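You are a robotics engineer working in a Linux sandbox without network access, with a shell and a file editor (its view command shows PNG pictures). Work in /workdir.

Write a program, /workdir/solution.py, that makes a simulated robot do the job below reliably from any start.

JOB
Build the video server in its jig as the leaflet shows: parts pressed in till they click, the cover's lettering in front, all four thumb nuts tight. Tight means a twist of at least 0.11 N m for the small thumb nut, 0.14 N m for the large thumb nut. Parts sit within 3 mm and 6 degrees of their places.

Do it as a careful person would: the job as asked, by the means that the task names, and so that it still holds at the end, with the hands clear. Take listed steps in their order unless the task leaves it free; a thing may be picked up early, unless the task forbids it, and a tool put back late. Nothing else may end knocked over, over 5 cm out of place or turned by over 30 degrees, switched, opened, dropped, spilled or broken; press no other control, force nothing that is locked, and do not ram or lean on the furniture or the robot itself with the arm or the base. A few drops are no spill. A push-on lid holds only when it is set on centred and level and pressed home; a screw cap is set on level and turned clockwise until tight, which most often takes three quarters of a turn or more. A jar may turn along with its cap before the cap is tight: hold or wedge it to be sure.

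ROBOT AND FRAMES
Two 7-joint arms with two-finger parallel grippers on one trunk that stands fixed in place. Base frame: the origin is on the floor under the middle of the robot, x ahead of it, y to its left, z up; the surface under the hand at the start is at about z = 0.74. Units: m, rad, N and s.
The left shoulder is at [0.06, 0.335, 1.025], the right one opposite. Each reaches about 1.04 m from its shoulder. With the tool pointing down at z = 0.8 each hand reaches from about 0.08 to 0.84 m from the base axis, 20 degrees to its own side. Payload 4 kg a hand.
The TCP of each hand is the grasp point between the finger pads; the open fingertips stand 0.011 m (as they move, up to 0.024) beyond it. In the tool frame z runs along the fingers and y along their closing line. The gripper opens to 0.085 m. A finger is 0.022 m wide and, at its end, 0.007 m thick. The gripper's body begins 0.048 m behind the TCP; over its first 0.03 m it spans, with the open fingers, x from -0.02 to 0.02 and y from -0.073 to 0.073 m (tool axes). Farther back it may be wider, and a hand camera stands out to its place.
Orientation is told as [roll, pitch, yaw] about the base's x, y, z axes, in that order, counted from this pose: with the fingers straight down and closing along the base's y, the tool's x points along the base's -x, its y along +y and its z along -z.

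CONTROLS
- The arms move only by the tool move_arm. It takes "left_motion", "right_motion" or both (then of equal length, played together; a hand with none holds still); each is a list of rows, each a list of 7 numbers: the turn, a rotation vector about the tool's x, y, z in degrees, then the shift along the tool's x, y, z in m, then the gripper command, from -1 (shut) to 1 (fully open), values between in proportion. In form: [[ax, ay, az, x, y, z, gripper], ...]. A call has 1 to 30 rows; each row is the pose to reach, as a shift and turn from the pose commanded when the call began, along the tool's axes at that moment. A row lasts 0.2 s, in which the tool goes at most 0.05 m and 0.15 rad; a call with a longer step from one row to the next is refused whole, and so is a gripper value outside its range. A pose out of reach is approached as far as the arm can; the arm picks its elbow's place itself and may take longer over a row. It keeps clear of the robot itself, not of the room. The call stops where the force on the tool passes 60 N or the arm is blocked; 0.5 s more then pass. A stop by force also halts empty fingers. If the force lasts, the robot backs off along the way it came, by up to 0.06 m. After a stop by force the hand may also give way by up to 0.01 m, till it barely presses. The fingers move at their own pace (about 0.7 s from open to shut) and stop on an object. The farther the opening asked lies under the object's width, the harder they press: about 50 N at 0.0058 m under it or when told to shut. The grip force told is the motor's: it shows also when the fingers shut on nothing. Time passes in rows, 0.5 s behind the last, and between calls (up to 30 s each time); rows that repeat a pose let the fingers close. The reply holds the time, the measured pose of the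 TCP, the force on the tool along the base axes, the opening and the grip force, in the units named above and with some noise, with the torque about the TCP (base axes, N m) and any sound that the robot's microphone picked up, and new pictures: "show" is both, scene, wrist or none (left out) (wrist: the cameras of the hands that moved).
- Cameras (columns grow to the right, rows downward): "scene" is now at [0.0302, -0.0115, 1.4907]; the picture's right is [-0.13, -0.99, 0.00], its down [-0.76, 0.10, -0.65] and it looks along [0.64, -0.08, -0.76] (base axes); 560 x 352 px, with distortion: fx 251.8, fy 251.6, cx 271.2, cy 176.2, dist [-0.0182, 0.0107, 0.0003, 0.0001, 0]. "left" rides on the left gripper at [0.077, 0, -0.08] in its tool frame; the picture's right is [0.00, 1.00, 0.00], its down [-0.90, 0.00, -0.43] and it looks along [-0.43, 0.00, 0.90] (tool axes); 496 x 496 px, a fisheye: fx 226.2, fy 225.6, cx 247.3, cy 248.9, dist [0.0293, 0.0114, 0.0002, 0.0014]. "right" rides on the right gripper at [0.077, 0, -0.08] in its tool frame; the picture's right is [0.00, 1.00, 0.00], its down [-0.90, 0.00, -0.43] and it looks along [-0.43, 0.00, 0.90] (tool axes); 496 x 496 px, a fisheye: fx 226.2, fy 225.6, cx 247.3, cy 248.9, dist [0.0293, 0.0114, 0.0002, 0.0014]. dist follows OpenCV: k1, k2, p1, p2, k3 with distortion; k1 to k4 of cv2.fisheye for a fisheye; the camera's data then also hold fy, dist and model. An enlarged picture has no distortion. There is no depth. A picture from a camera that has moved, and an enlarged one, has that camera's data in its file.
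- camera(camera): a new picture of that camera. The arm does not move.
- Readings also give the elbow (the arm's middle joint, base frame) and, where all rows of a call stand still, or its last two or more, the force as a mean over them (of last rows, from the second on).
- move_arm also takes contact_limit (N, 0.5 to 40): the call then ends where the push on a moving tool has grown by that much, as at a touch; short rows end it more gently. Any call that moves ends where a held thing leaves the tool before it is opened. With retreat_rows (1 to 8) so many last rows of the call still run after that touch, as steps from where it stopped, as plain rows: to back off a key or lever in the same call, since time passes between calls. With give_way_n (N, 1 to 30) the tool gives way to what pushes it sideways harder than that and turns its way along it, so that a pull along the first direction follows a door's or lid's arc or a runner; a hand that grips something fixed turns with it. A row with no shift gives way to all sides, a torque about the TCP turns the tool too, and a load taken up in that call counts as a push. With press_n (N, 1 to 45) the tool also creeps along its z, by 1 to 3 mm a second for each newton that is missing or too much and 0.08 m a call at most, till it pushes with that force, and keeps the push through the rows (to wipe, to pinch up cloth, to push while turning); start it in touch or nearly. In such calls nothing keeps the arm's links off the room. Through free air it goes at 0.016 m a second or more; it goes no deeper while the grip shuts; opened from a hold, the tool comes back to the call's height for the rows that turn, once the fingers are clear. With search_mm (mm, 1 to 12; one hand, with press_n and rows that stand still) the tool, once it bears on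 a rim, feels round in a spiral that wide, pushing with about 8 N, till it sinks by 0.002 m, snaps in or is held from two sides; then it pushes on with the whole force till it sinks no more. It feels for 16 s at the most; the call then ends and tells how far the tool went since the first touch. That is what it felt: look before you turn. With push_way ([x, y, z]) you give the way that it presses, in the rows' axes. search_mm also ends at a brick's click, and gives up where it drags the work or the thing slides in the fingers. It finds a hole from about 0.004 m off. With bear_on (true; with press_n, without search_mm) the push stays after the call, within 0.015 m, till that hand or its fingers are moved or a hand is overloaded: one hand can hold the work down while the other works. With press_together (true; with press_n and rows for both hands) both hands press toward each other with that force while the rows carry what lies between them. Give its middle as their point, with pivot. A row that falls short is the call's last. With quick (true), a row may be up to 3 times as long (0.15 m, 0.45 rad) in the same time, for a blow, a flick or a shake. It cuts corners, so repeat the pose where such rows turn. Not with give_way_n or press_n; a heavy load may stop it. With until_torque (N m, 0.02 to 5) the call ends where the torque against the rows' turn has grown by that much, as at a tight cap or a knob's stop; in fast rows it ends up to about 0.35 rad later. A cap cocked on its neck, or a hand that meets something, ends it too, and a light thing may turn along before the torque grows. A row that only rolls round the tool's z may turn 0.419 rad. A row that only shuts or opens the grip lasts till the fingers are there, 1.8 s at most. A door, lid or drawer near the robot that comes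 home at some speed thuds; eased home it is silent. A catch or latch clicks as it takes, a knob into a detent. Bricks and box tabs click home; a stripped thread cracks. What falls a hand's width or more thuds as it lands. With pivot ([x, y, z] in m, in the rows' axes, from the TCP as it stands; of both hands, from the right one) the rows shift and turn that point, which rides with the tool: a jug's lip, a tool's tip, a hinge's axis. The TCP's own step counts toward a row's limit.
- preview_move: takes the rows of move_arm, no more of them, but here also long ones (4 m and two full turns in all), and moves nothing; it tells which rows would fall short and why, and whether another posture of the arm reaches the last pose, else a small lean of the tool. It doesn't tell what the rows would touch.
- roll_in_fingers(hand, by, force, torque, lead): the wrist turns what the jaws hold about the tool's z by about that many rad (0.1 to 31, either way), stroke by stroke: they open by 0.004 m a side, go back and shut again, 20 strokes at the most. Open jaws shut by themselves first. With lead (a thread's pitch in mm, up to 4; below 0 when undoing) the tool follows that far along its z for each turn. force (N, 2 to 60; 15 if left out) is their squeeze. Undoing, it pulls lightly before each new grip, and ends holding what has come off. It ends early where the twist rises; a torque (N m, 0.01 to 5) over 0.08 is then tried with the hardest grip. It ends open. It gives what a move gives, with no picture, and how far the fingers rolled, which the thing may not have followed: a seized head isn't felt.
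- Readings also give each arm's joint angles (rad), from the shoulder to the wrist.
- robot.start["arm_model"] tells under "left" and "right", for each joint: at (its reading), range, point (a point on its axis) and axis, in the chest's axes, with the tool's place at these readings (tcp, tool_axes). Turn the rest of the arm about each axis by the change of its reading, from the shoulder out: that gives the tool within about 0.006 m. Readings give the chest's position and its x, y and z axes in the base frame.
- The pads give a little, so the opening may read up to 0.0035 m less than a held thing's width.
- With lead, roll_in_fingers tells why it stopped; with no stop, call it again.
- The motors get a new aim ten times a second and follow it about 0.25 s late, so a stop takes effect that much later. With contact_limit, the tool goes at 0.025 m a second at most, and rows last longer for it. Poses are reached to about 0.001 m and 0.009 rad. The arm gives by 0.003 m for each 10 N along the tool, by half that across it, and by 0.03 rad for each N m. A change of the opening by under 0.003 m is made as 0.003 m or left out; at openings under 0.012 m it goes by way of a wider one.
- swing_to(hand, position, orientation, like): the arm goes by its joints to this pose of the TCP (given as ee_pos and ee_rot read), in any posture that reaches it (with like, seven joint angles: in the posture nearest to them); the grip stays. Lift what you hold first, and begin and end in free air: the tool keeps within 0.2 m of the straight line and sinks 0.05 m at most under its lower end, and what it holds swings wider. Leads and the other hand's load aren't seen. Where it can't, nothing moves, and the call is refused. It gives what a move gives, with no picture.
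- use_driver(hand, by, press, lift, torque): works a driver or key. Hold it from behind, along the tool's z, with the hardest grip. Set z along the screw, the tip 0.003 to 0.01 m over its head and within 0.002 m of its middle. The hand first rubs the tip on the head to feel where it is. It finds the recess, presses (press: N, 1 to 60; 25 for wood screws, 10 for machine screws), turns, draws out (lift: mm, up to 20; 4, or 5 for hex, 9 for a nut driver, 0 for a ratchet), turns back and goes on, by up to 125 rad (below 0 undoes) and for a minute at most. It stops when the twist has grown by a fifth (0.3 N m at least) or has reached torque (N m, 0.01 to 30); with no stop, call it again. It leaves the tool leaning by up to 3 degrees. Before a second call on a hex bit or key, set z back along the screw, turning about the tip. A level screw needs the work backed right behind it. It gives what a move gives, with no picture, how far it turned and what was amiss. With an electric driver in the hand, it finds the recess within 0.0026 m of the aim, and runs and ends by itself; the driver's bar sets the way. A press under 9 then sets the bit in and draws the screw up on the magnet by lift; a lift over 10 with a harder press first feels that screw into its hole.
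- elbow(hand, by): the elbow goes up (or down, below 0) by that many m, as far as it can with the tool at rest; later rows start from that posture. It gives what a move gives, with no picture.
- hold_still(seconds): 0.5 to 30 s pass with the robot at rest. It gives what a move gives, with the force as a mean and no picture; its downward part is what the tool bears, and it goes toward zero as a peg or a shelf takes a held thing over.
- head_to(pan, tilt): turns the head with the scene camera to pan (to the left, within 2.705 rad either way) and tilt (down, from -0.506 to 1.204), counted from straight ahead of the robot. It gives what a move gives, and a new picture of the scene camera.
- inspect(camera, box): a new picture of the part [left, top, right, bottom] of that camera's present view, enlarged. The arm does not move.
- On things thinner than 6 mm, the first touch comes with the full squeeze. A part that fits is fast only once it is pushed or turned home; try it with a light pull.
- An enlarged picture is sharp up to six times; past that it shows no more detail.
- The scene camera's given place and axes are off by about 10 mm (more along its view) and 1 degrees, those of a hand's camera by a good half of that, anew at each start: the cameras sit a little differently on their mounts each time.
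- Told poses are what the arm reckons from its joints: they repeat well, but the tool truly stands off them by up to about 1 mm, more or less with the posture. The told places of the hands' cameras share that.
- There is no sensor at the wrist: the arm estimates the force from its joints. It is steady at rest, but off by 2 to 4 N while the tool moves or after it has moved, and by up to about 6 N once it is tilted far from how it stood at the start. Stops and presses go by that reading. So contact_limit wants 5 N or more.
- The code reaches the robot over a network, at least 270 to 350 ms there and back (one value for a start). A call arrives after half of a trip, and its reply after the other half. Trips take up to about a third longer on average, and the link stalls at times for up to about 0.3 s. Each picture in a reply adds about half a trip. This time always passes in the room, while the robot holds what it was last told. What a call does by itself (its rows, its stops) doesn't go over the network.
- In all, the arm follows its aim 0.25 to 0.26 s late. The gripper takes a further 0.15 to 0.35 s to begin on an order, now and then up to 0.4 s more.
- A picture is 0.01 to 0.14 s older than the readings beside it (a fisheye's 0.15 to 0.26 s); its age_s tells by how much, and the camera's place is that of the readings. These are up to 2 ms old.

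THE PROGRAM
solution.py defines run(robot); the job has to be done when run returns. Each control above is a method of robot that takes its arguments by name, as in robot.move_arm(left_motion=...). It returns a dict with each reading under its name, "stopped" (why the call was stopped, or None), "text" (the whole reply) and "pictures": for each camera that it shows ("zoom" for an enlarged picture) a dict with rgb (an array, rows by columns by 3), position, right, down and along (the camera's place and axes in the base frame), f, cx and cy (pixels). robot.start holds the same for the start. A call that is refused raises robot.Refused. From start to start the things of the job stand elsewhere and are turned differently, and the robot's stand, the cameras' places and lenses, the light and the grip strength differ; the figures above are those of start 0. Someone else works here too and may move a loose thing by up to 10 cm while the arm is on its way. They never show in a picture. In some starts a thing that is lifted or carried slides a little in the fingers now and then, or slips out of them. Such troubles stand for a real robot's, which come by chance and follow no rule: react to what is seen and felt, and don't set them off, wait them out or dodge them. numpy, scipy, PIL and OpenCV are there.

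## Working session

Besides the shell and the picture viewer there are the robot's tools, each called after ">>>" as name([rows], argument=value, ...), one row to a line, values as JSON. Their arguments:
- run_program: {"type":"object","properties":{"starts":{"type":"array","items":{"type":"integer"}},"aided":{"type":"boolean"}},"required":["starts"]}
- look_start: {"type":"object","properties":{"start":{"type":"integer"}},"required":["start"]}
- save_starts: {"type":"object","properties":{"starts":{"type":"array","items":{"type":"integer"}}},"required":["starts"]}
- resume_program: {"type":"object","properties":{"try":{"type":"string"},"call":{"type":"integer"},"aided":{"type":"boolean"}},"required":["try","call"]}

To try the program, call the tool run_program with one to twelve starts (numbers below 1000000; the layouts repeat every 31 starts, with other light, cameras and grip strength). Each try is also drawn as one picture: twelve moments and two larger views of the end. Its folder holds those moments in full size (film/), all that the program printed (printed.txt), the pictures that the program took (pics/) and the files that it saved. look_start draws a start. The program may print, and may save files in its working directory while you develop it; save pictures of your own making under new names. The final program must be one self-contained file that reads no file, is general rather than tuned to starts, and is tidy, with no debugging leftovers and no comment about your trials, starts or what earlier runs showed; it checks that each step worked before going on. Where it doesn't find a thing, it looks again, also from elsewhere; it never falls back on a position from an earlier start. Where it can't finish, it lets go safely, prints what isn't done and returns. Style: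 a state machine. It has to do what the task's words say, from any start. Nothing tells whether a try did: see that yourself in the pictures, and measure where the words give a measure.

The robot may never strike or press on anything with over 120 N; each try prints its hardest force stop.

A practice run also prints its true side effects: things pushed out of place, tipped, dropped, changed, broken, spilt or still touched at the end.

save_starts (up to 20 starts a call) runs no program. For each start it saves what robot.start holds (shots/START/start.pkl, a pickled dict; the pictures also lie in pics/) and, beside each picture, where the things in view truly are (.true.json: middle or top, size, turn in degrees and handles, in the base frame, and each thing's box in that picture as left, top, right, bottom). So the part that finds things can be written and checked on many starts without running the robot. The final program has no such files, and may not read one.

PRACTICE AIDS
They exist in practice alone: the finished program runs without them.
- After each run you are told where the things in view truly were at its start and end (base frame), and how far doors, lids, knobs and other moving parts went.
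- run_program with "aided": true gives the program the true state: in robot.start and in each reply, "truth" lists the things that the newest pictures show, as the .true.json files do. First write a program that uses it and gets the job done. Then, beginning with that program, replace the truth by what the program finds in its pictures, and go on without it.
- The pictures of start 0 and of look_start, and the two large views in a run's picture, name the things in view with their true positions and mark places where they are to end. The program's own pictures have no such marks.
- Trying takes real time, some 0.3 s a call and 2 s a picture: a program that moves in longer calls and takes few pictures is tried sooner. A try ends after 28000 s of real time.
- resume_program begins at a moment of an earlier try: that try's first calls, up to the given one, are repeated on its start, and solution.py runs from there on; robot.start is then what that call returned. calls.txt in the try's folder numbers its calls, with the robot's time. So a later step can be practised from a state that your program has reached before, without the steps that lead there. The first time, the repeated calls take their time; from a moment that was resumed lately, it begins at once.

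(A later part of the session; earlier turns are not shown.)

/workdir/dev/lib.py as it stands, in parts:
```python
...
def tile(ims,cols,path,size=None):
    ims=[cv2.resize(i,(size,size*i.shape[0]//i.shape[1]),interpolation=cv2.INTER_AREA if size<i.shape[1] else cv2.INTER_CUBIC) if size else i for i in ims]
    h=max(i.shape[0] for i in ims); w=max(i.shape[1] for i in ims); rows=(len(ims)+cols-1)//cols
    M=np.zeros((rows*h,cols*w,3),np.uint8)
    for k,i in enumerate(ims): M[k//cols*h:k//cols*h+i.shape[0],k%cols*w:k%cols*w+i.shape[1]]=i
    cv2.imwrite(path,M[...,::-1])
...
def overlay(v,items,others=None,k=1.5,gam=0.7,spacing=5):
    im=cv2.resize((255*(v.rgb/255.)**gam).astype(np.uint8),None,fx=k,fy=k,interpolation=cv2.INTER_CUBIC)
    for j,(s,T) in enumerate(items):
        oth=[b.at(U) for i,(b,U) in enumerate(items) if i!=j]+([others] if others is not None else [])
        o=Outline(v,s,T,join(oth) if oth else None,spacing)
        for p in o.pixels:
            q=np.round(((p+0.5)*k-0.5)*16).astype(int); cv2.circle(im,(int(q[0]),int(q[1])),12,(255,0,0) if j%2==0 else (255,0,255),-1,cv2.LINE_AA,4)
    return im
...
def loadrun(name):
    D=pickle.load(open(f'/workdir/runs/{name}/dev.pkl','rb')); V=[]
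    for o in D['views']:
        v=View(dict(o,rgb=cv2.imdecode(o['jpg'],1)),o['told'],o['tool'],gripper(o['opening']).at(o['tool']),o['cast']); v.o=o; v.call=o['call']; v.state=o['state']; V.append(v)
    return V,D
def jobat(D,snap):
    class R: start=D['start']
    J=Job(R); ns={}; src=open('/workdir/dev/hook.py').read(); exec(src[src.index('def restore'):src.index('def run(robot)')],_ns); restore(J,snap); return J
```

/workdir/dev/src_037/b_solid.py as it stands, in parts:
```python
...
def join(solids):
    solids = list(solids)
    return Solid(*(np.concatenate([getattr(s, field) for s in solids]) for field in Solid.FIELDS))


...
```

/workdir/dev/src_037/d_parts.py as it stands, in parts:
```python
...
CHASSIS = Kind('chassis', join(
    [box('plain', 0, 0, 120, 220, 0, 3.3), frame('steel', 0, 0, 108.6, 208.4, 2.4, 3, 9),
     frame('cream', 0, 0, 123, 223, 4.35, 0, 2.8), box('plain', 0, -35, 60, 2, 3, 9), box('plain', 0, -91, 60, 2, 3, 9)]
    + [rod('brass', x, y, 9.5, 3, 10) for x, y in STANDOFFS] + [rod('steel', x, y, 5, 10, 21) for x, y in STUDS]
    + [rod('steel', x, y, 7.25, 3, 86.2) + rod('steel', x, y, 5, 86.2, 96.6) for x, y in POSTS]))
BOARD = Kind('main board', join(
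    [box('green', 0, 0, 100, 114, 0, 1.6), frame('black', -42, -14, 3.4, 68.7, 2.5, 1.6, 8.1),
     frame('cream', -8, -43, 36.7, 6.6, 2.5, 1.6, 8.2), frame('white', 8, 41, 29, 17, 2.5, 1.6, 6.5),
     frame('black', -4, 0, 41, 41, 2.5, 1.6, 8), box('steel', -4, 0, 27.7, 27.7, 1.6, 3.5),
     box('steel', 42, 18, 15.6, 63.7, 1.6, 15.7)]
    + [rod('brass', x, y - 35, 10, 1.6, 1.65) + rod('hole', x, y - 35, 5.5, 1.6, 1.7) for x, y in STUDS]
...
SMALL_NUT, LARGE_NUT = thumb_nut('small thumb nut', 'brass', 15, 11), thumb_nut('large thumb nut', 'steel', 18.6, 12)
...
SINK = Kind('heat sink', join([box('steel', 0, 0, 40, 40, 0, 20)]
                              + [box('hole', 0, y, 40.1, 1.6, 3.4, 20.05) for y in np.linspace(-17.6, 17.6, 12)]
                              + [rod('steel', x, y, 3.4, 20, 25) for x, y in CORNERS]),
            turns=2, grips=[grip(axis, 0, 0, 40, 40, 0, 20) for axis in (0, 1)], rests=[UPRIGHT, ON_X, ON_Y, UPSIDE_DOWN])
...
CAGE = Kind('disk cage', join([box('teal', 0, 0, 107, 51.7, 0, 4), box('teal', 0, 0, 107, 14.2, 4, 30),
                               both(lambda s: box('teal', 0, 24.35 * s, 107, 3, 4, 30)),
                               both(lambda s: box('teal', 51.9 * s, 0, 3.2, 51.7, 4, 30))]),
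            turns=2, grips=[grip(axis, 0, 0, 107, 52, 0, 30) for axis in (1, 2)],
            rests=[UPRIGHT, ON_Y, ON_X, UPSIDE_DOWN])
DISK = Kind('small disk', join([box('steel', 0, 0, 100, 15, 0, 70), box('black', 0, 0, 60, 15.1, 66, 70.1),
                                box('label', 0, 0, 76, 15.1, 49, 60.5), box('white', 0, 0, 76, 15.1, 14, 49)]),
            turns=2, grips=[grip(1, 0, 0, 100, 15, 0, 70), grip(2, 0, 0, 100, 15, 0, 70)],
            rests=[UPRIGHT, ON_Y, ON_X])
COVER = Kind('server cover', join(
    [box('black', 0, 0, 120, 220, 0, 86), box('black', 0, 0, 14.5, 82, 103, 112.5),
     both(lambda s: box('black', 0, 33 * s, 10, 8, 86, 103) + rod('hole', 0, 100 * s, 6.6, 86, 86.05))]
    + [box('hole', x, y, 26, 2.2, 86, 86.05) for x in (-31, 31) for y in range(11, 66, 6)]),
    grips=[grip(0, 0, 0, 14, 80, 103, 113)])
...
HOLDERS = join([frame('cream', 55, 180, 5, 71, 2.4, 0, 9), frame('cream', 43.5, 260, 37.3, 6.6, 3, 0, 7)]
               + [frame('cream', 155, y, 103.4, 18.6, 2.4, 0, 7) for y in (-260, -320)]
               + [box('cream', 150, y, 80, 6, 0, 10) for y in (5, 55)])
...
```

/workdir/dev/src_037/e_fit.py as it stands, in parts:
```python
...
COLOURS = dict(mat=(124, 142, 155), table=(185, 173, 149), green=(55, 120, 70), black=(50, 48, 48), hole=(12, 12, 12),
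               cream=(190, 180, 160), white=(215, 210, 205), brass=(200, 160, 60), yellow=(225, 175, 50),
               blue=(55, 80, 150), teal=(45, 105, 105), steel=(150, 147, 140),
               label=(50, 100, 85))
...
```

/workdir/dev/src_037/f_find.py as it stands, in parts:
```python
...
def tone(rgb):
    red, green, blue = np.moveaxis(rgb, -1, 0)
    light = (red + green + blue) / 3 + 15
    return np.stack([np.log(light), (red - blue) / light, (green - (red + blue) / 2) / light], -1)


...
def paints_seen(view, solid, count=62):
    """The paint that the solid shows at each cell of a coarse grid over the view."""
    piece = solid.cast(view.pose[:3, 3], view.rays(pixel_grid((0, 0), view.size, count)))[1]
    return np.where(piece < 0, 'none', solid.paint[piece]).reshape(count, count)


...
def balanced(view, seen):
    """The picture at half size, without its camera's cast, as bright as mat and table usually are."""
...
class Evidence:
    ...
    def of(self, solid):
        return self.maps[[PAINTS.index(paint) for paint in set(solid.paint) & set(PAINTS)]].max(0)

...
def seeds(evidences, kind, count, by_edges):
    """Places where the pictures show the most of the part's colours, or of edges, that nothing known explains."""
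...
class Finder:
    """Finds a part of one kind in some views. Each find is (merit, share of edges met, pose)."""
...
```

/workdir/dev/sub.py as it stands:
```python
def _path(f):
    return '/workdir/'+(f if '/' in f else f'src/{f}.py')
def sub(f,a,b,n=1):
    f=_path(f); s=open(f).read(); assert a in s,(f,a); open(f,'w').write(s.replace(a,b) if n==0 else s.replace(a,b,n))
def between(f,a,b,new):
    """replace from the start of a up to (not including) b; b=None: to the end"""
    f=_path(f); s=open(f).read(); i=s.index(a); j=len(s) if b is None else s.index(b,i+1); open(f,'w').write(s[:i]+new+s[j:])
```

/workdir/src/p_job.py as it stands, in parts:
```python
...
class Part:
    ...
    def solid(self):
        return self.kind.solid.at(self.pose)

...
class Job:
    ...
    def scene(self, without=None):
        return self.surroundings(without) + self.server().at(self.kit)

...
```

```bash
cd /workdir && N=24 W=210 dev/lr 039_start13 508 560; echo ...; N=40 W=200 dev/lr 039_start13 752 830; echo ...;  N=20 W=200 dev/lr 039_start13 95 125
```

```text
[509 1353s]     move_arm {'contact_limit': 7} stopped in row 8 (right hand): CONTACT 
[509 1353s] # down cooling fan [ 0.37  0.3   0.93  0.05  0.03 -0.15] F [-1.2  0.7 -0.2] w 0.0401
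[510 1355s] # pressed 14 [-0.1   0.   -0.4   0.28 -0.52 -0.  ] F [-1.36  0.28 11.55] w 0.0401
[511 1357s]     move_arm {'press_n': 24, 'push_way': [0.11, 0.18, 0.98]}  {'heard': 'snap'}
[511 1357s] # pressed 24 [-0.3   0.1  -1.6   0.4  -0.57 -0.  ] F [-2.38 -0.24 21.99] w 0.0401
[512 1358s] # pressed 0 [-0.3   0.2  -1.5   0.28 -0.52 -0.  ] F [-1.  -0.1  0.9] w 0.0401
[516 1362s] # check cooling fan 0.76 [-0.03  0.17 -0.11 -0.16 -0.04 -0.19] err [ 0.46 -0.16 -0.56] tilt 0/0
[522 1372s] # recognise disk cage 0.91/0.57 0.91/0.57 0.91/0.57 err [ 0.1  -0.13 -1.02] tilt 1/0
[522 1372s] # plan disk cage right tool [23.6   0.   31.32] z [-0.13  0.   -0.99] y [0. 1. 0.] w 52.0  [  0.  -63.    3.6] tilts [8, 7]
[525 1391s] # pregrasp disk cage 0.52 [-0.19 -0.2   0.14 -0.28 -0.14 -0.06] err [-0.13 -0.25 -0.88] tilt 0/0
[526 1393s]     move_arm {'contact_limit': 8} stopped in row 5 (right hand): CONTACT 
[526 1393s] !! TROUBLE the fingers met something on their way to the disk cage
[527 1394s]     off right 1 [ 0.2  -3.3   3.9  -0.28  0.29 -0.15] F [-2.35 -4.31  3.03] w 0.0609 5.2
[528 1396s]     off right 3 [-1.3   4.4  -3.9   0.68 -0.12  0.21] F [-2.  -0.2 -1.3] w 0.0598 0.1
[528 1396s]     short right [-1.3   4.4  -3.9   0.68 -0.12  0.21] [-0.04, 0.937, -0.363, 1.136, 0.37, 0.993, -0.353] margin 1.0
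[531 1400s] # server 0.62 [-0.13  0.45  0.    0.   -0.    0.25]
[537 1411s] # recognise disk cage 0.90/0.60 0.90/0.60 0.90/0.60 err [ 0.34 -0.82 -0.96] tilt 0/0
[537 1411s] # plan disk cage right tool [23.6   0.   31.32] z [-0.13  0.   -0.99] y [ 0. -1. -0.] w 52.0  [ -0.  -63.    3.6] tilts [8, 7]
[540 1436s] # pregrasp disk cage 0.54 [ 1.07 -0.15  0.24  0.08  0.01  0.02] err [ 1.41 -0.99 -0.72] tilt 0/0
[541 1438s]     move_arm {'contact_limit': 8} stopped in row 4 (right hand): CONTACT 
[541 1438s] !! TROUBLE the fingers met something on their way to the disk cage
[542 1440s]     off right 1 [-0.1  -4.2   3.2  -0.74 -0.11 -0.16] F [-1.42 -2.69  3.71] w 0.0609 3.8
[543 1441s]     off right 3 [-1.    4.3  -3.6   0.74 -0.    0.16] F [-0.2  1.3 -2. ] w 0.0598 0.0
[543 1441s]     short right [-1.    4.3  -3.6   0.74 -0.    0.16] [-0.243, 1.1, -0.948, 1.11, 0.934, 1.197, 2.501] margin 1.0
...
[754 1989s]     off left 20 [-2.04 -0.93 -3.91 -0.48 -0.12  0.06] F [1.1 0.2 0.3] w 0.0598 0.0
[757 1993s] # server 0.62 [ 0.12 -0.02 -0.    0.   -0.    0.01]
[782 2032s] # recognise server cover 0.72/0.71 0.67/0.67 0.40/0.35 err [ 0.55  0.37 -1.8 ] tilt 0/0
[782 2032s] # recognise small disk 0.89/0.71 0.79/0.54 0.54/0.56 err [ 0.35  0.29 -4.33] tilt 76/69
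[782 2032s] # recognise small disk 0.71/0.88 0.50/0.54 0.46/0.56 err [ 0.58 -0.54 -0.16] tilt 100/99
[782 2032s] # recognise large thumb nut 1.03/0.85 1.03/0.84 0.89/0.72 err [ 0.04 -0.21 -0.1 ] tilt 0/0
[782 2032s] # recognise large thumb nut 1.02/0.82 0.83/0.61 0.52/0.50 err [ 0.13 -0.02 -0.26] tilt 0/0
[784 2067s]     off right 11 [ 0.23  2.35  2.29  0.18 -0.06  0.13] F [-3.2  0.5  0.6] w 0.0605 0.1
[789 2074s] # recognise disk cage 1.07/0.68 1.06/0.68 1.01/0.67 err [ 0.16 -0.65 -0.57] tilt 0/0
[789 2074s] # plan disk cage left tool [61.99  0.   39.11] z [-0.5   0.   -0.87] y [0. 1. 0.] w 52.0  [ -0.  -63.    3.6] tilts [30, 30]
[791 2096s]     off left 21 [-0.66  0.04 -2.95  0.13  0.14  0.12] F [ 0.2 -0.2  0.4] w 0.0721 0.2
[793 2097s] # pregrasp disk cage 0.74 [-0.07 -0.21  0.03  0.02 -0.16 -0.01] err [ 0.05 -0.87 -0.55] tilt 0/0
[795 2102s] # gripped disk cage 0.0517 0.052 50.8
[799 2109s] # in hand disk cage 0.8 [-0.69 -0.29  0.5   0.29 -0.92  0.05] err [ 0.3  -0.71 -0.94] tilt 1/1
[799 2109s] # server 0.63 [ 0.32 -0.14 -0.   -0.   -0.   -0.1 ]
[802 2115s]     move_arm {'contact_limit': 7} stopped in row 8 (left hand): CONTACT 
[802 2115s] # down disk cage [ 0.2   0.53  4.    0.01 -0.12  0.39] F [0.5 0.  1.3] w 0.0517
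[803 2126s]     move_arm {'press_n': 12, 'push_way': [-0.62, -0.15, 0.77], 'search_mm': 4.0}  {'the left tool went since the first touch': [-0.0054, 0.0061, -0.0015]}
[803 2126s] # searched disk cage [-5.6   6.53 -1.2  -0.09 -0.93  0.62] F [ 0.29 -0.95  8.09] w 0.0517
[805 2128s] # pressed 14 [ 0.1  -0.5  -2.1  -0.43 -0.52  0.02] F [-2.65  0.   10.04] w 0.0517
[806 2130s] # pressed 24 [-0.1  -0.6  -2.4  -0.52 -1.15  0.13] F [-4.02  2.17 22.64] w 0.0517
[807 2132s] # pressed 34 [ -2.7   -0.2  -18.2   -0.33  -0.81  -0.1 ] F [-5.9   1.68 23.74] w 0.0517
[808 2133s] # pressed 0 [ -2.8    0.2  -18.1   -0.19  -0.86  -0.12] F [-2.4  0.6  0.6] w 0.0517
[812 2138s] # check disk cage 0.17 [-1.46  1.21  1.08 -0.07 -1.15 -0.5 ] err [-16.56  -6.97  -5.35] tilt 1/1
[812 2138s] !! TROUBLE the disk cage does not seem to be in its place
[816 2148s] # server 0.58 [-0.52  0.12  0.    0.   -0.    0.09]
[822 2158s] # recognise disk cage 1.06/0.76 0.87/0.83 0.86/0.82 err [-0.02 -0.4  -0.16] tilt 2/1
[822 2158s] # plan disk cage left tool [39.84  0.   38.28] z [ 0.13  0.   -0.99] y [0. 1. 0.] w 52.0  [ -0.  -63.    3.6] tilts [8, 7]
[824 2171s]     off left 17 [ 1.67  2.42 -4.4   0.33  0.12  0.16] F [ 0.4 -0.2  0.8] w 0.0717 0.0
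[824 2171s]     short left [ 1.67  2.42 -4.4   0.33  0.12  0.16] [0.724, 1.251, 0.065, 0.429, 0.059, 1.401, 2.342] margin 0.11
[827 2182s]     off left 17 [ 1.47 -0.58  2.4  -0.21 -0.27  0.03] F [1.8 0.  2.2] w 0.0717 0.0
[829 2184s] # pregrasp disk cage 0.75 [ 0.04 -0.19 -0.02 -0.23 -0.05  0.01] err [ 0.   -0.53 -0.17] tilt 2/1
...
[99 233s] # recognise small thumb nut 1.03/0.83 1.02/0.82 1.01/0.87 err [ 0.34 -0.02  0.37] tilt 0/0
[99 233s] # plan small thumb nut left tool [-0.   0.  27.5] z [ 0.  0. -1.] y [ 0. -1.  0.] w 15.0  [32.  -6.  16.6] tilts [0, 0]
[102 242s] # pregrasp small thumb nut 0.74 [ 0.06 -0.58  0.    0.02 -0.01  0.  ] err [ 0.4  -0.6   0.37] tilt 0/0
[103 245s]     move_arm {'contact_limit': 8} stopped in row 6 (left hand): CONTACT 
[103 245s] !! TROUBLE the fingers met something on their way to the small thumb nut
[109 258s] # server 0.71 [-0.52  0.14  0.   -0.    0.   -0.07]
[116 271s] # recognise small thumb nut 1.02/0.83 1.01/0.83 1.00/0.86 err [ 0.45 -0.23  0.17] tilt 0/0
[116 271s] # plan small thumb nut left tool [-0.   0.  27.5] z [ 0.  0. -1.] y [0. 1. 0.] w 15.0  [32.  -6.  16.6] tilts [0, 0]
[119 279s] # pregrasp small thumb nut 0.83 [ 0.32  0.18  0.01 -0.01  0.02  0.  ] err [ 0.78 -0.05  0.18] tilt 0/0
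[121 283s] # gripped small thumb nut 0.016 0.015 51.0
[125 289s] # in hand small thumb nut 0.8 [ 0.15 -0.01  0.01  0.   -0.14  0.  ] err [ 0.81 -0.2  -0.43] tilt 0/0
[125 289s] # server 0.72 [ 0.69  0.07 -0.   -0.    0.   -0.07]
```

```bash
cd /workdir && N=16 W=150 dev/lr 039_start13 60 75; echo ...; N=40 W=170 dev/lr 039_start13 465 508 "plan|off|short|pregr|TROU|grip"; echo; N=60 W=170 dev/lr 039_start13 545 752 "small disk|plan|CONTACT"; ls runs/039_start13/pics | sed -n '1,3p'; cat > dev/t.py <<'EOF'
exec(open('/workdir/dev/lib.py').read())
V,D=loadrun('039_start13')
ims=[]
for v in V:
    if 515<v.call<560:
        J=jobat(D,v.o['snap']); items=[(p.kind.solid,p.pose) for p in J.parts if p.kind in(DISK,CAGE)]
        ims.append(overlay(v,items,v.hand,k=1.0)); print(v.call,v.state,[(t['centre'],t['tilt']) for t in v.o['truth']['small disk']])
tile(ims[:6],3,'/workdir/v/a.png',500)
EOF
python dev/t.py
```

```text
[71 144s] # recognise server cover 0.74/0.72 0.40/0.37 0.34/0.28 err [ 1.23 -0.27 -3.21] tilt 0/0
[71 144s] # recognise main board 1.19/0.77 0.63/0.36 err [ 0.28 -0.47 -0.15] tilt 0/0
[71 144s] # recognise disk cage 0.96/0.68 0.80/0.79 0.76/0.79 err [-0.24 -0.41 -1.1 ] tilt 1/0
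[71 144s] # recognise small disk 0.37/0.41 0.32/0.29 0.05/0.13 err [52.9  -4.04 14.32] tilt 90/0
[71 144s] # recognise small disk 0.37/0.41 0.32/0.29 0.05/0.13 err [52.9  -4.04 14.32] tilt 90/0
[71 144s] # recognise power block 1.17/0.88 1.12/0.90 1.06/0.88 err [ 0.41 -0.79 -0.01] tilt 90/90
[71 144s] # recognise network card 1.06/0.81 1.02/0.81 0.38/0.38 err [ 0.32  0.07 -0.36] tilt 90/90
[71 144s] # recognise cooling fan 0.91/0.71 0.73/0.67 0.72/0.63 err [-0.35 -0.53 -0.89] tilt 2/0
[71 144s] # recognise heat sink 0.24/0.34 0.23/0.24 0.17/0.24 err [ -84.4  -278.23   -4.51] tilt 169/0
[71 144s] # recognise memory module 0.77/0.63 0.76/0.61 0.02/0.34 err [ 0.08 -0.07 -0.08] tilt 0/0
[71 144s] # recognise large thumb nut 0.44/0.24 0.41/0.23 0.33/0.22 err [182.44 -24.05   3.09] tilt 3/0
[71 144s] # recognise large thumb nut 0.44/0.24 0.41/0.23 0.33/0.22 err [182.44 -24.05   3.09] tilt 3/0
[71 144s] # recognise small thumb nut 1.01/0.73 0.83/0.58 0.80/0.49 err [ 0.56 -0.41  0.36] tilt 0/0
[71 144s] # recognise small thumb nut 0.80/0.49 0.61/0.40 0.29/0.17 err [  24.   -392.15    0.52] tilt 0/0
...
[474 1280s] # plan heat sink right tool [16.    0.   33.02] z [ 0.  0. -1.] y [0. 1. 0.] w 40.0  [-4.  35.  13.5] tilts [0, 0]
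[477 1292s] # pregrasp heat sink 0.87 [-0.28  0.18 -0.02 -0.06  0.06  0.  ] err [-0.12 -0.19  0.48] tilt 0/0
[479 1297s] # gripped heat sink 0.0401 0.04 50.1
[498 1327s] # plan cooling fan right tool [-0.   -0.   27.18] z [ 0.  0. -1.] y [-1.  0.  0.] w 40.0  [-4.  35.  33.5] tilts [0, 0]
[501 1336s] # pregrasp cooling fan 0.74 [-0.05 -0.09 -0.1  -0.1  -0.02 -0.  ] err [-0.1  -0.39 -0.29] tilt 0/0
[503 1341s] # gripped cooling fan 0.0401 0.04 50.3

[552 1456s] # plan disk cage right tool [23.6   0.   31.32] z [-0.13  0.   -0.99] y [0. 1. 0.] w 52.0  [ -0.  -63.    3.6] tilts [7, 7]
[556 1477s]     move_arm {'contact_limit': 8} stopped in row 5 (right hand): CONTACT 
[567 1494s] # plan disk cage right tool [23.6   0.   31.32] z [-0.13  0.   -0.99] y [ 0. -1. -0.] w 52.0  [  0.  -63.    3.6] tilts [8, 7]
[571 1522s]     move_arm {'contact_limit': 8} stopped in row 5 (right hand): CONTACT 
[601 1565s] # recognise small disk 1.03/0.86 0.36/0.29 0.25/0.26 err [-0.   -0.1  -1.62] tilt 76/76
[601 1565s] # recognise small disk 0.32/0.40 0.31/0.26 0.22/0.30 err [  1.19   4.23 -16.52] tilt 90/65
[608 1608s] # plan disk cage right tool [23.6   0.   31.32] z [-0.13  0.   -0.99] y [ 0. -1. -0.] w 52.0  [  0.  -63.    3.6] tilts [8, 7]
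[612 1629s]     move_arm {'contact_limit': 8} stopped in row 5 (right hand): CONTACT 
[623 1648s] # plan disk cage right tool [-23.6    0.    31.32] z [ 0.13  0.   -0.99] y [ 0. -1.  0.] w 52.0  [ -0.  -63.    3.6] tilts [7, 7]
[627 1666s]     move_arm {'contact_limit': 8} stopped in row 5 (right hand): CONTACT 
[638 1684s] # plan disk cage right tool [23.6   0.   31.32] z [-0.13  0.   -0.99] y [0. 1. 0.] w 52.0  [ -0.  -63.    3.6] tilts [8, 7]
[642 1710s]     move_arm {'contact_limit': 8} stopped in row 4 (right hand): CONTACT 
[653 1728s] # plan disk cage right tool [23.6   0.   31.32] z [-0.13  0.   -0.99] y [ 0. -1. -0.] w 52.0  [ -0.  -63.    3.6] tilts [8, 7]
[658 1750s]     move_arm {'contact_limit': 8} stopped in row 5 (right hand): CONTACT 
[688 1795s] # recognise small disk 1.05/0.86 0.68/0.60 0.39/0.36 err [-0.04  0.13 -1.24] tilt 76/76
[688 1795s] # recognise small disk 0.37/0.31 0.34/0.26 0.31/0.40 err [ -5.56 -21.21  31.58] tilt 94/65
[695 1836s] # plan disk cage right tool [23.6   0.   31.32] z [-0.13  0.   -0.99] y [0. 1. 0.] w 52.0  [  0.  -63.    3.6] tilts [7, 7]
[699 1853s]     move_arm {'contact_limit': 8} stopped in row 4 (right hand): CONTACT 
[710 1871s] # plan disk cage right tool [23.6   0.   31.32] z [-0.13  0.   -0.99] y [ 0. -1. -0.] w 52.0  [  0.  -63.    3.6] tilts [8, 7]
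[715 1892s]     move_arm {'contact_limit': 8} stopped in row 5 (right hand): CONTACT 
[726 1910s] # plan disk cage left tool [46.45 -1.43 33.01] z [-0.5   0.07 -0.86] y [0.03 1.   0.06] w 52.0  [  0.  -63.    3.6] tilts [30, 30]
[731 1932s]     move_arm {'contact_limit': 8} stopped in row 8 (left hand): CONTACT 
[746 1960s] # plan disk cage left tool [46.45 -1.43 33.01] z [-0.5   0.07 -0.86] y [-0.03 -1.   -0.06] w 52.0  [  0.  -63.    3.6] tilts [30, 30]
[751 1980s]     move_arm {'contact_limit': 8} stopped in row 7 (left hand): CONTACT 
000_left.json
000_left.png
000_right.jsonTraceback (most recent call last):
  File "/workdir/dev/t.py", line 7, in <module>
    ims.append(overlay(v,items,v.hand,k=1.0)); print(v.call,v.state,[(t['centre'],t['tilt']) for t in v.o['truth']['small disk']])
               ~~~~~~~^^^^^^^^^^^^^^^^^^^^^^
  File "<string>", line 30, in overlay
  File "/workdir/src/b_solid.py", line 22, in at
    return Solid(apply(T, self.centre), self.half, T[:3, :3] @ self.axes, self.round, self.paint)
                 ~~~~~^^^^^^^^^^^^^^^^
  File "/workdir/src/a_geom.py", line 53, in apply
    return np.asarray(points, float) @ T[:3, :3].T + T[:3, 3]
                                       ~^^^^^^^^
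TypeError: 'NoneType' object is not subscriptable
```

View /workdir/v/a.png

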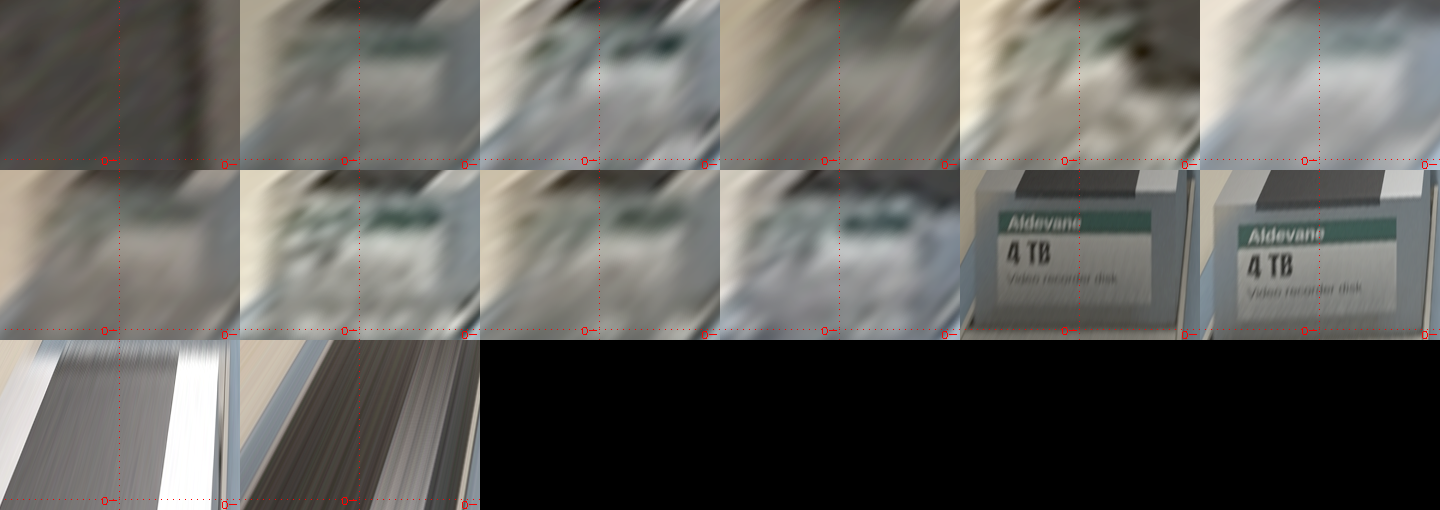

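```bash
cd /workdir && N=16 W=200 dev/lr 039_start13 0 70; cat > dev/t.py <<'EOF'
exec(open('/workdir/dev/lib.py').read())
V,D=loadrun('039_start13')
ims=[]
for v in V:
    if v.state=='survey' and v.call<80:
        J=jobat(D,v.o['snap']); ims.append(overlay(v,[(CHASSIS.solid,J.kit),(HOLDERS,J.kit)],v.hand,k=1.0,gam=1)); print(v.call,v.o['hand'],v.cast)
tile(ims,4,'/workdir/v/a.png',400)
EOF
python dev/t.py
```

```text
[3 7s] # kit [555.9  -51.67 748.     0.     0.    -0.48]
[21 38s] # tuned right [580.08 -70.4  748.86   0.02   0.04  -0.05] 0.7619
[23 52s]     move_arm {'contact_limit': 6} stopped in row 13 (right hand): CONTACT 
[23 52s] # touch 0.748 [-0.8  0.4  1.9]
[24 54s] # tuned right [580.15 -70.37 748.01   0.03   0.05  -0.1 ] 0.7624
[43 92s] # tuned left [579.99 -70.15 749.52  -0.03   0.03  -0.12] 0.816
[45 103s]     move_arm {'contact_limit': 6} stopped in row 15 (left hand): CONTACT 
[45 103s] # touch 0.7483 [2.  0.8 1.4]
[46 104s] # tuned left [580.08 -70.24 748.31  -0.03   0.03  -0.07] 0.8161
49 left [1.2431 1.2962 1.3493]
52 left [1.2431 1.2962 1.3493]
55 left [1.2431 1.2962 1.3493]
58 left [1.2431 1.2962 1.3493]
62 right [1.0248 1.0965 1.2205]
65 right [1.0248 1.0965 1.2205]
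68 right [1.0248 1.0965 1.2205]
71 right [1.0248 1.0965 1.2205]
```

View /workdir/v/a.png

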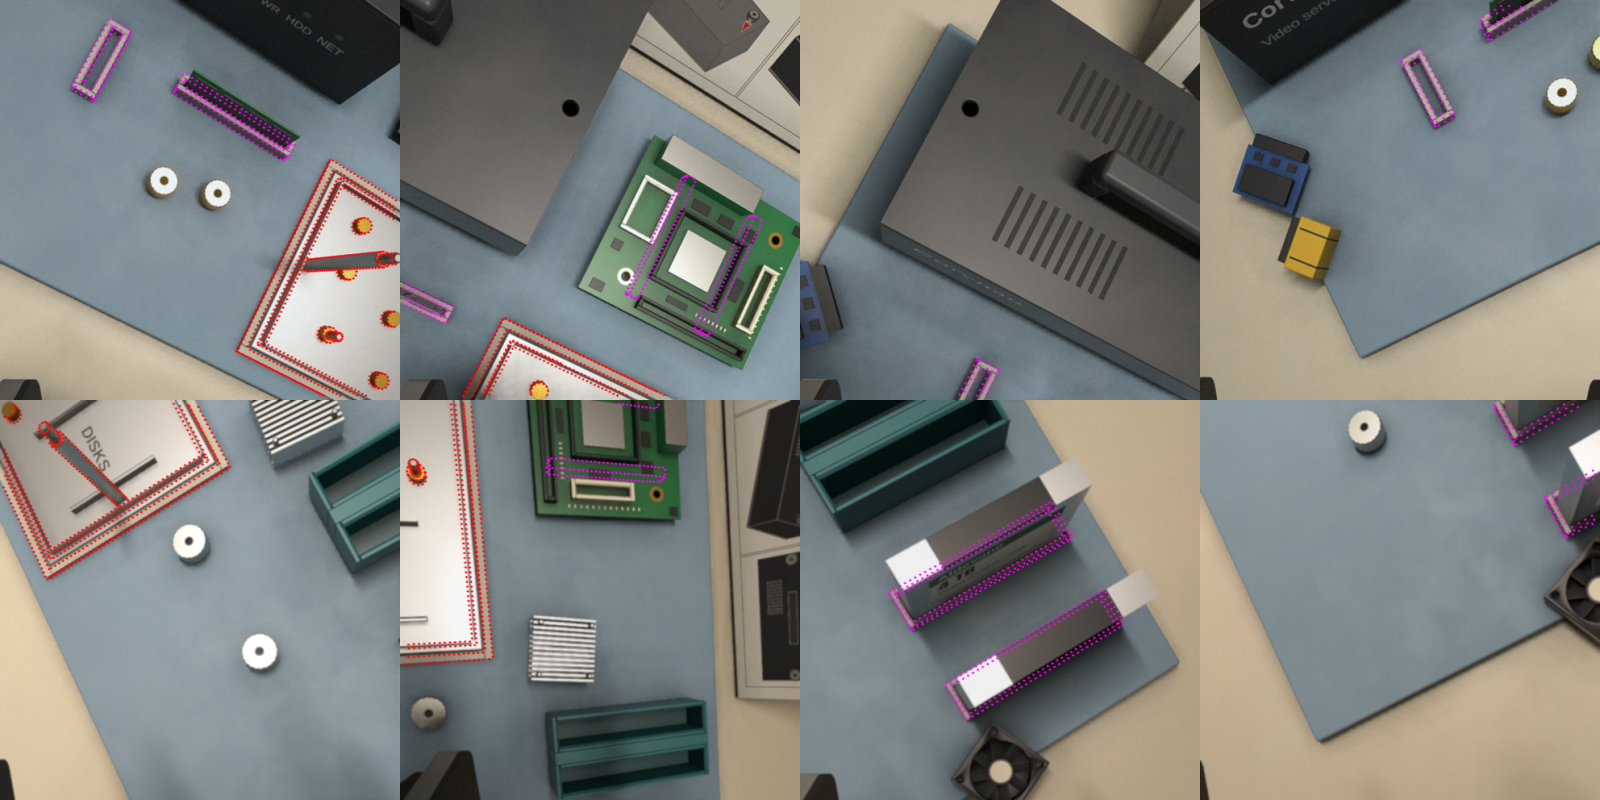

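```bash
cd /workdir && cat > dev/t.py <<'EOF'
exec(open('/workdir/dev/lib.py').read())
V,D=loadrun('039_start13')
vs=[v for v in V if v.state=='survey' and v.call<80]
J=jobat(D,D['states'][71,'choose'])
p=[p for p in J.parts if p.kind is DISK][0]
for q in J.parts:
    if q.kind not in (COVER,BOARD,CAGE): q.pose=None
F=Finder(vs,DISK,J.scene(p),[])
ims=[]
for e in F.evidences:
    m=e.of(DISK.solid[:1]); ims.append(np.uint8(np.stack([np.maximum(m,0),np.maximum(m,0),np.maximum(-m,0)*0.5],-1)*255))
    seen=paints_seen(e.view,e.known); t=tone(cv2.resize(balanced(e.view,seen),seen.shape,interpolation=cv2.INTER_AREA))
    print([ (g,(seen==g).sum(),np.median(t[seen==g],0).round(2)) for g in('mat','table') if (seen==g).sum()>50])
for k in (DISK,SINK,LARGE_NUT): print(k.name,[(s[:2]*1000).round() for s in seeds(F.evidences,k,6,False)])
tile(ims,4,'/workdir/v/a.png',400)
EOF
python dev/t.py
```

```text
[('mat', np.int64(2323), array([ 5.06, -0.24,  0.02], dtype=float32)), ('table', np.int64(437), array([5.28, 0.11, 0.04], dtype=float32))]
[('mat', np.int64(1286), array([ 5.06, -0.24,  0.02], dtype=float32)), ('table', np.int64(55), array([5.25, 0.12, 0.03], dtype=float32))]
[('mat', np.int64(1049), array([ 5.  , -0.24,  0.02], dtype=float32)), ('table', np.int64(697), array([5.38, 0.13, 0.04], dtype=float32))]
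[('mat', np.int64(2188), array([ 5.05, -0.24,  0.02], dtype=float32)), ('table', np.int64(1354), array([5.24, 0.12, 0.04], dtype=float32))]
[('mat', np.int64(2540), array([ 5.07, -0.28, -0.01], dtype=float32)), ('table', np.int64(413), array([5.29, 0.09, 0.02], dtype=float32))]
[('mat', np.int64(1694), array([ 5.07, -0.28, -0.  ], dtype=float32)), ('table', np.int64(73), array([5.17, 0.1 , 0.02], dtype=float32))]
[('mat', np.int64(2208), array([ 5.04, -0.27, -0.  ], dtype=float32)), ('table', np.int64(802), array([5.33, 0.1 , 0.01], dtype=float32))]
[('mat', np.int64(2415), array([ 5.07, -0.27, -0.01], dtype=float32)), ('table', np.int64(1374), array([5.21, 0.1 , 0.01], dtype=float32))]
small disk [array([ 681., -451.]), array([ 801., -383.]), array([ 466., -244.]), array([ 682., -186.]), array([ 716., -359.]), array([685., 233.])]
heat sink [array([ 802., -388.]), array([ 678., -453.]), array([ 686., -187.]), array([ 795., -315.]), array([ 610., -455.]), array([626., 306.])]
large thumb nut [array([ 805., -389.]), array([ 800., -312.]), array([ 613., -288.]), array([ 682., -435.]), array([630., 310.]), array([ 714., -372.])]
```

View /workdir/v/a.png

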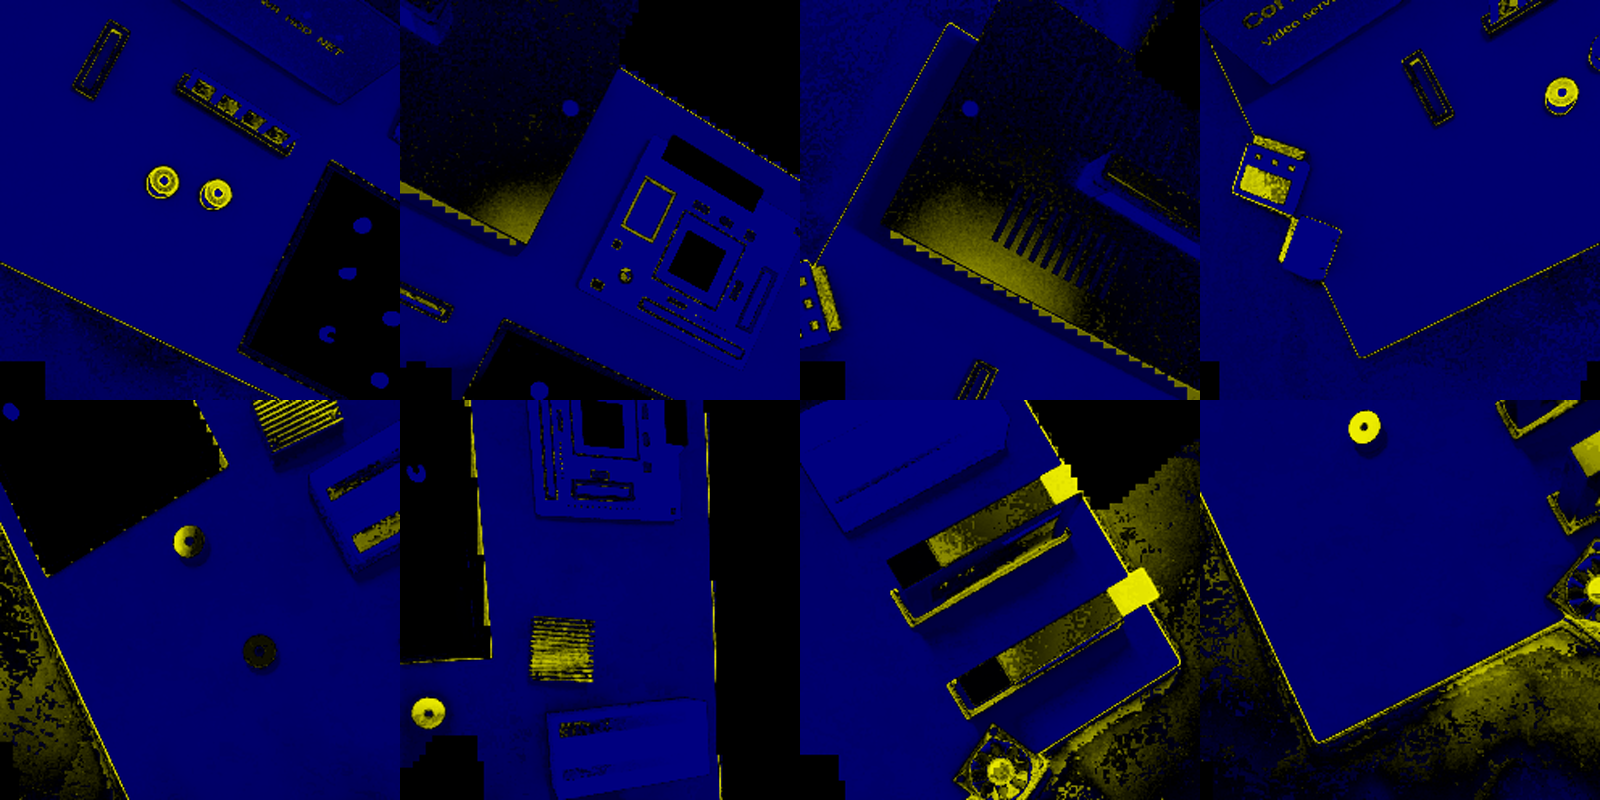

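```bash
cd /workdir && cat dev/survey.py; cat > dev/t.py <<'EOF'
exec(open('/workdir/dev/lib.py').read())
for name in sys.argv[1:]:
    V,D=loadrun(name); J=jobat(D,[s for k,s in D['states'].items() if k[1]=='choose'][0]); out={}
    for v in V[:60:2]:
        seen=paints_seen(v,J.scene()+v.hand); t=tone(cv2.resize(np.float32(v.rgb*v.cast),seen.shape,interpolation=cv2.INTER_AREA))
        if (seen=='mat').sum()>500: out.setdefault((v.o['hand'],v.state=='tune_cameras'),[]).append(np.median(t[seen=='mat'],0))
    print(name[4:],' | '.join(f"{h[0]} {np.mean(a,0).round(2)} sd {np.std(a,0).round(2)}" for (h,tu),a in out.items() if not tu))
EOF
python dev/t.py 039_start13 039_start7 039_start14 039_start16 039_start17 039_start18 038_start3 038_start5 038_start6
```

```text
exec(open('/workdir/dev/lib.py').read())
import multiprocessing as mp, json
cv2.setNumThreads(1)
LAST=[None]
def note(w,*a):
    if w=='recognise': LAST[0]=a[1]
def one(name):
    if name[:3]=='010':
        s=int(name.split('start')[1]); V,K=load10(s); views=[v for v in V if v.name!='cal']
        D=pickle.load(open('/workdir/runs/029_start2/dev.pkl','rb')); J=jobat(D,[s for k,s in D['states'].items() if k[1]=='survey'][0]); J.kit=K
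        truth={}
        for f in glob.glob(f'/workdir/shots/{s}/**/*.true.json',recursive=True):
            o=json.load(open(f)); o=o if isinstance(o,list) else o['things']
            for t in o: truth.setdefault(t['name'],[]).append(dict(centre=t.get('centre') or t.get('middle')))
    else:
        V,D=loadrun(name); key=[k for k in D['states'] if k[1]=='survey'][0]; J=jobat(D,D['states'][key]); views=[v for v in V if v.state=='survey'][:8]
        truth={}
        for v in views:
            for k,l in v.o['truth'].items(): truth.setdefault(k,[]).extend(l)
    out=[]; t0=time.process_time()
    for kind in PLAINEST_FIRST:
        for p in J.parts:
            if p.kind is kind:
                J.recognise(p,views,LIKELY,False); F=LAST[0]
                e=lambda T:min([np.linalg.norm(apply(T,kind.middle)-t['centre'])*1000 for t in truth.get(kind.name,[])]+[999])
                out.append(f"{kind.name.split()[-1][:3]} {F[0][0]:.2f}"+(f"(ERR{e(F[0][2]):.0f})" if e(F[0][2])>3.5 else '') if F else kind.name+' NONE')
    return name+' '+' '.join(out)+f' cpu {time.process_time()-t0:.0f}'
with mp.Pool(2) as P:
    for r in P.imap(one,sys.argv[1:]): print(r,flush=True)
start13 l [ 5.01 -0.24  0.02] sd [0.24 0.01 0.  ] | r [ 5.09 -0.28 -0.01] sd [0.12 0.01 0.  ]
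start7 l [ 4.97 -0.22  0.02] sd [0.13 0.02 0.  ] | r [ 4.97 -0.24  0.01] sd [0.18 0.02 0.  ]
start14 l [ 5.04 -0.22  0.02] sd [0.14 0.06 0.  ] | r [ 4.99 -0.26  0.01] sd [0.11 0.02 0.  ]
start16 l [ 5.02 -0.19  0.02] sd [0.17 0.07 0.  ] | r [ 5.03 -0.26  0.  ] sd [0.1 0.  0. ]
start17 l [ 4.99 -0.19  0.02] sd [0.14 0.02 0.  ] | r [ 4.98 -0.23  0.  ] sd [0.1  0.03 0.01]
start18 l [ 5.13 -0.22  0.01] sd [0.13 0.01 0.  ] | r [ 5.08 -0.23  0.01] sd [0.13 0.01 0.  ]
start3 l [ 4.96 -0.22  0.01] sd [0.12 0.02 0.  ] | r [ 4.98 -0.25  0.01] sd [0.15 0.01 0.  ]
start5 l [ 4.94 -0.21  0.02] sd [0.12 0.03 0.  ] | r [ 5.09 -0.23  0.01] sd [0.04 0.03 0.  ]
start6 l [ 4.97 -0.21  0.01] sd [0.17 0.02 0.  ] | r [ 5.01 -0.22  0.01] sd [0.06 0.02 0.  ]
```

```bash
cd /workdir && cat > dev/p.py <<'EOF'
exec(open('/workdir/dev/sub.py').read())
between('f_find','def balanced(','class Evidence:','''def balanced(view, seen):
    """The picture at half size, in a light that gives mat and table their usual colours. Glare stays white."""
    coarse = cv2.resize(view.rgb, seen.shape, interpolation=cv2.INTER_AREA) * view.cast + 1
    ratios = []
    for ground in ('mat', 'table'):
        usual = np.array(COLOURS[ground], float)
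        alike = (np.abs(tone(coarse) - tone(usual))[..., 1:] < (0.14, 0.06)).all(-1)
        ratios += list(usual / coarse[alike & (seen == ground)])
    gain = view.cast * (np.median(ratios, 0) if len(ratios) > 60 else 1.0)
    image = cv2.resize(view.rgb, None, fx=0.5, fy=0.5, interpolation=cv2.INTER_AREA)
    return np.float32(np.minimum(image * gain, 255 * gain.min()))


''')
EOF
python dev/p.py; R="039_start13 039_start7 039_start14 039_start16 039_start17 039_start18 038_start11 038_start3 038_start5 038_start6 037_start12 037_start15 037_start9 031_start1 031_start4 031_start10 031_start19 028_start8"; for r in $R; do echo -n "$r "; grep -m14 "# recognise" runs/$r/log.txt | sed -E 's/.*# recognise (.* )?([a-z]{3})[a-z]* (-?[0-9]\.[0-9]+)\/.*/\2 \3/' | tr '\n' ' '; echo; done; export OMP_NUM_THREADS=1 OPENBLAS_NUM_THREADS=1; time python dev/survey.py $R
```

```text
< truncated: earlier output is in /tmp/bash_jobs.1000/92e42eded796/stdout >
cag 1.03 dis 0.98 dis 0.68 blo 1.00 car 1.12 fan 1.26 sin 1.16 mod 0.71 nut 1.09 nut 1.07 nut 1.07 nut 1.06 
038_start3 cov 0.78 boa 1.19 cag 0.94 dis 0.96 dis 0.77 blo 0.98 car 1.16 fan 1.17 sin 1.20 mod 0.64 nut 1.18 nut 1.07 nut 1.11 nut 1.08 
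038_start5 cov 0.77 boa 1.15 cag 1.01 dis 1.03 dis 0.82 blo 1.01 car 1.17 fan 1.23 sin 1.32 mod 0.82 nut 1.15 nut 0.99 nut 1.08 nut 1.02 
038_start6 cov 0.75 boa 1.20 cag 1.09 dis 0.98 dis 0.76 blo 1.12 car 1.02 fan 1.17 sin 1.15 mod 0.80 nut 1.18 nut 1.02 nut 1.05 nut 1.03 
037_start12 cov 0.79 boa 1.07 cag 0.98 dis 0.99 dis 0.79 blo 0.70 car 1.18 fan 1.10 sin 1.25 mod 0.79 nut 1.12 nut 1.12 nut 1.05 nut 1.05 
037_start15 cov 0.78 boa 1.20 cag 1.02 dis 0.97 dis 0.67 blo 1.08 car 1.15 fan 1.16 sin 1.02 mod 0.74 nut 1.13 nut 1.00 nut 1.09 nut 1.07 
037_start9 cov 0.77 boa 1.18 cag 1.05 dis 1.03 dis 0.70 blo 1.14 car 1.14 fan 1.16 sin 1.26 mod 0.76 nut 1.18 nut 1.16 nut 1.10 nut 0.89 
031_start1 cov 0.79 boa 1.21 cag 0.99 dis 1.01 dis 0.83 blo 1.20 car 0.84 fan 1.08 sin 1.27 mod 0.78 nut 1.17 nut 1.17 nut 1.06 nut 1.03 
031_start4 cov 0.86 boa 1.21 cag 1.01 dis 1.04 dis 0.84 blo 1.02 car 1.15 fan 1.18 sin 1.26 mod 0.69 nut 1.15 nut 1.11 nut 1.09 nut 1.07 
031_start10 cov 0.74 boa 1.17 cag 0.99 dis 1.01 dis 0.80 blo 1.07 car 1.06 fan 0.84 sin 1.04 mod 0.80 nut 1.15 nut 1.02 nut 1.08 nut 1.06 
031_start19 cov 0.77 boa 1.19 cag 1.04 dis 0.99 dis 0.81 blo 1.10 car 1.13 fan 1.17 sin 1.22 mod 0.82 nut 1.07 nut 1.04 nut 1.09 nut 1.05 
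028_start8 cov 0.90 boa 1.09 cag 1.06 dis 1.02 dis 0.81 blo 1.04 car 1.10 fan 1.05 sin 0.99 mod 0.86 nut 1.25 nut 1.14 nut 1.10 nut 1.03 
039_start13 cov 0.78 boa 1.19 cag 0.96 dis 0.96 dis 0.77 blo 1.18 car 1.07 fan 0.95 sin 1.14 mod 0.76 nut 1.17 nut 1.13 nut 1.02 nut 0.97 cpu 88
039_start7 cov 0.78(ERR4) boa 1.19 cag 1.03 dis 1.02 dis 0.68 blo 1.11 car 1.16 fan 1.12 sin 1.29 mod 0.74(ERR8) nut 1.07 nut 1.05 nut 1.05 nut 0.91 cpu 83
039_start14 cov 0.75 boa 1.09 cag 1.00 dis 0.95 dis 0.62 blo 1.14 car 1.07 fan 1.08 sin 1.07 mod 0.74(ERR9) nut 1.08 nut 1.07 nut 1.08 nut 1.03 cpu 74
039_start16 cov 0.62(ERR59) boa 1.19 cag 1.04 dis 1.04 dis 0.73 blo 0.46(ERR8) car 1.00 fan 1.27 sin 1.24 mod 0.75 nut 1.05 nut 1.02 nut 0.95 nut 0.94 cpu 68
039_start17 cov 0.74 boa 1.16 cag 1.12 dis 1.01 dis 0.87 blo 1.07 car 1.19 fan 1.15 sin 1.27 mod 0.84 nut 1.06 nut 0.98 nut 1.10 nut 1.04 cpu 60
039_start18 cov 0.74(ERR4) boa 1.17 cag 1.18 dis 1.00 dis 0.77 blo 1.08 car 1.16 fan 1.13 sin 1.19 mod 0.77 nut 1.15 nut 1.15 nut 1.06 nut 1.05 cpu 59
038_start11 cov 0.78 boa 1.19 cag 1.04 dis 1.00 dis 0.66 blo 1.00 car 1.11 fan 1.25 sin 1.26 mod 0.71 nut 1.09 nut 1.07 nut 1.09 nut 1.06 cpu 56
038_start3 cov 0.79 boa 1.19 cag 0.94 dis 1.03 dis 0.80 blo 1.07 car 1.18 fan 1.20 sin 1.21 mod 0.64 nut 1.21 nut 1.17 nut 1.11 nut 1.10 cpu 62
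038_start5 cov 0.78 boa 1.15 cag 1.01 dis 1.02 dis 0.81 blo 1.01 car 1.18 fan 1.23 sin 1.11 mod 0.79 nut 1.16 nut 1.00 nut 1.07 nut 1.05 cpu 63
038_start6 cov 0.76 boa 1.20 cag 1.07 dis 1.00 dis 0.74 blo 1.12 car 1.02 fan 1.17 sin 1.16 mod 0.78 nut 1.16 nut 1.02 nut 1.05 nut 1.02 cpu 60
037_start12 cov 0.77 boa 0.99 cag 0.97 dis 1.04 dis 0.82 blo 0.92 car 1.18 fan 1.12 sin 1.29 mod 0.77 nut 1.19 nut 1.16 nut 1.07 nut 1.04 cpu 71
037_start15 cov 0.80 boa 1.19 cag 1.02 dis 1.02 dis 0.68 blo 1.09 car 1.15 fan 1.20 sin 1.09 mod 0.74(ERR10) nut 1.16 nut 1.03 nut 1.10 nut 1.07 cpu 58
037_start9 cov 0.77 boa 1.17 cag 1.05 dis 1.03 dis 0.69 blo 1.13 car 1.14 fan 1.15 sin 1.30 mod 0.76(ERR8) nut 1.18 nut 1.17 nut 1.09 nut 1.05 cpu 67
031_start1 cov 0.78 boa 1.20 cag 0.99 dis 1.03 dis 0.82 blo 1.20 car 0.84 fan 1.08 sin 1.30 mod 0.78 nut 1.17 nut 1.16 nut 1.06 nut 1.04 cpu 69
031_start4 cov 0.82 boa 1.21 cag 1.01 dis 1.06 dis 0.83 blo 1.02 car 1.15 fan 1.20 sin 1.31 mod 0.69 nut 1.17 nut 1.14 nut 1.06 nut 1.05 cpu 69
031_start10 cov 0.80 boa 1.17 cag 0.98 dis 1.03 dis 0.79 blo 1.08 car 1.09 fan 0.82 sin 1.10 mod 0.80(ERR8) nut 1.17 nut 1.01 nut 1.07 nut 1.04 cpu 69
Still running in the background as job /tmp/bash_jobs.1000/92e42eded796 (pid 4138).
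```

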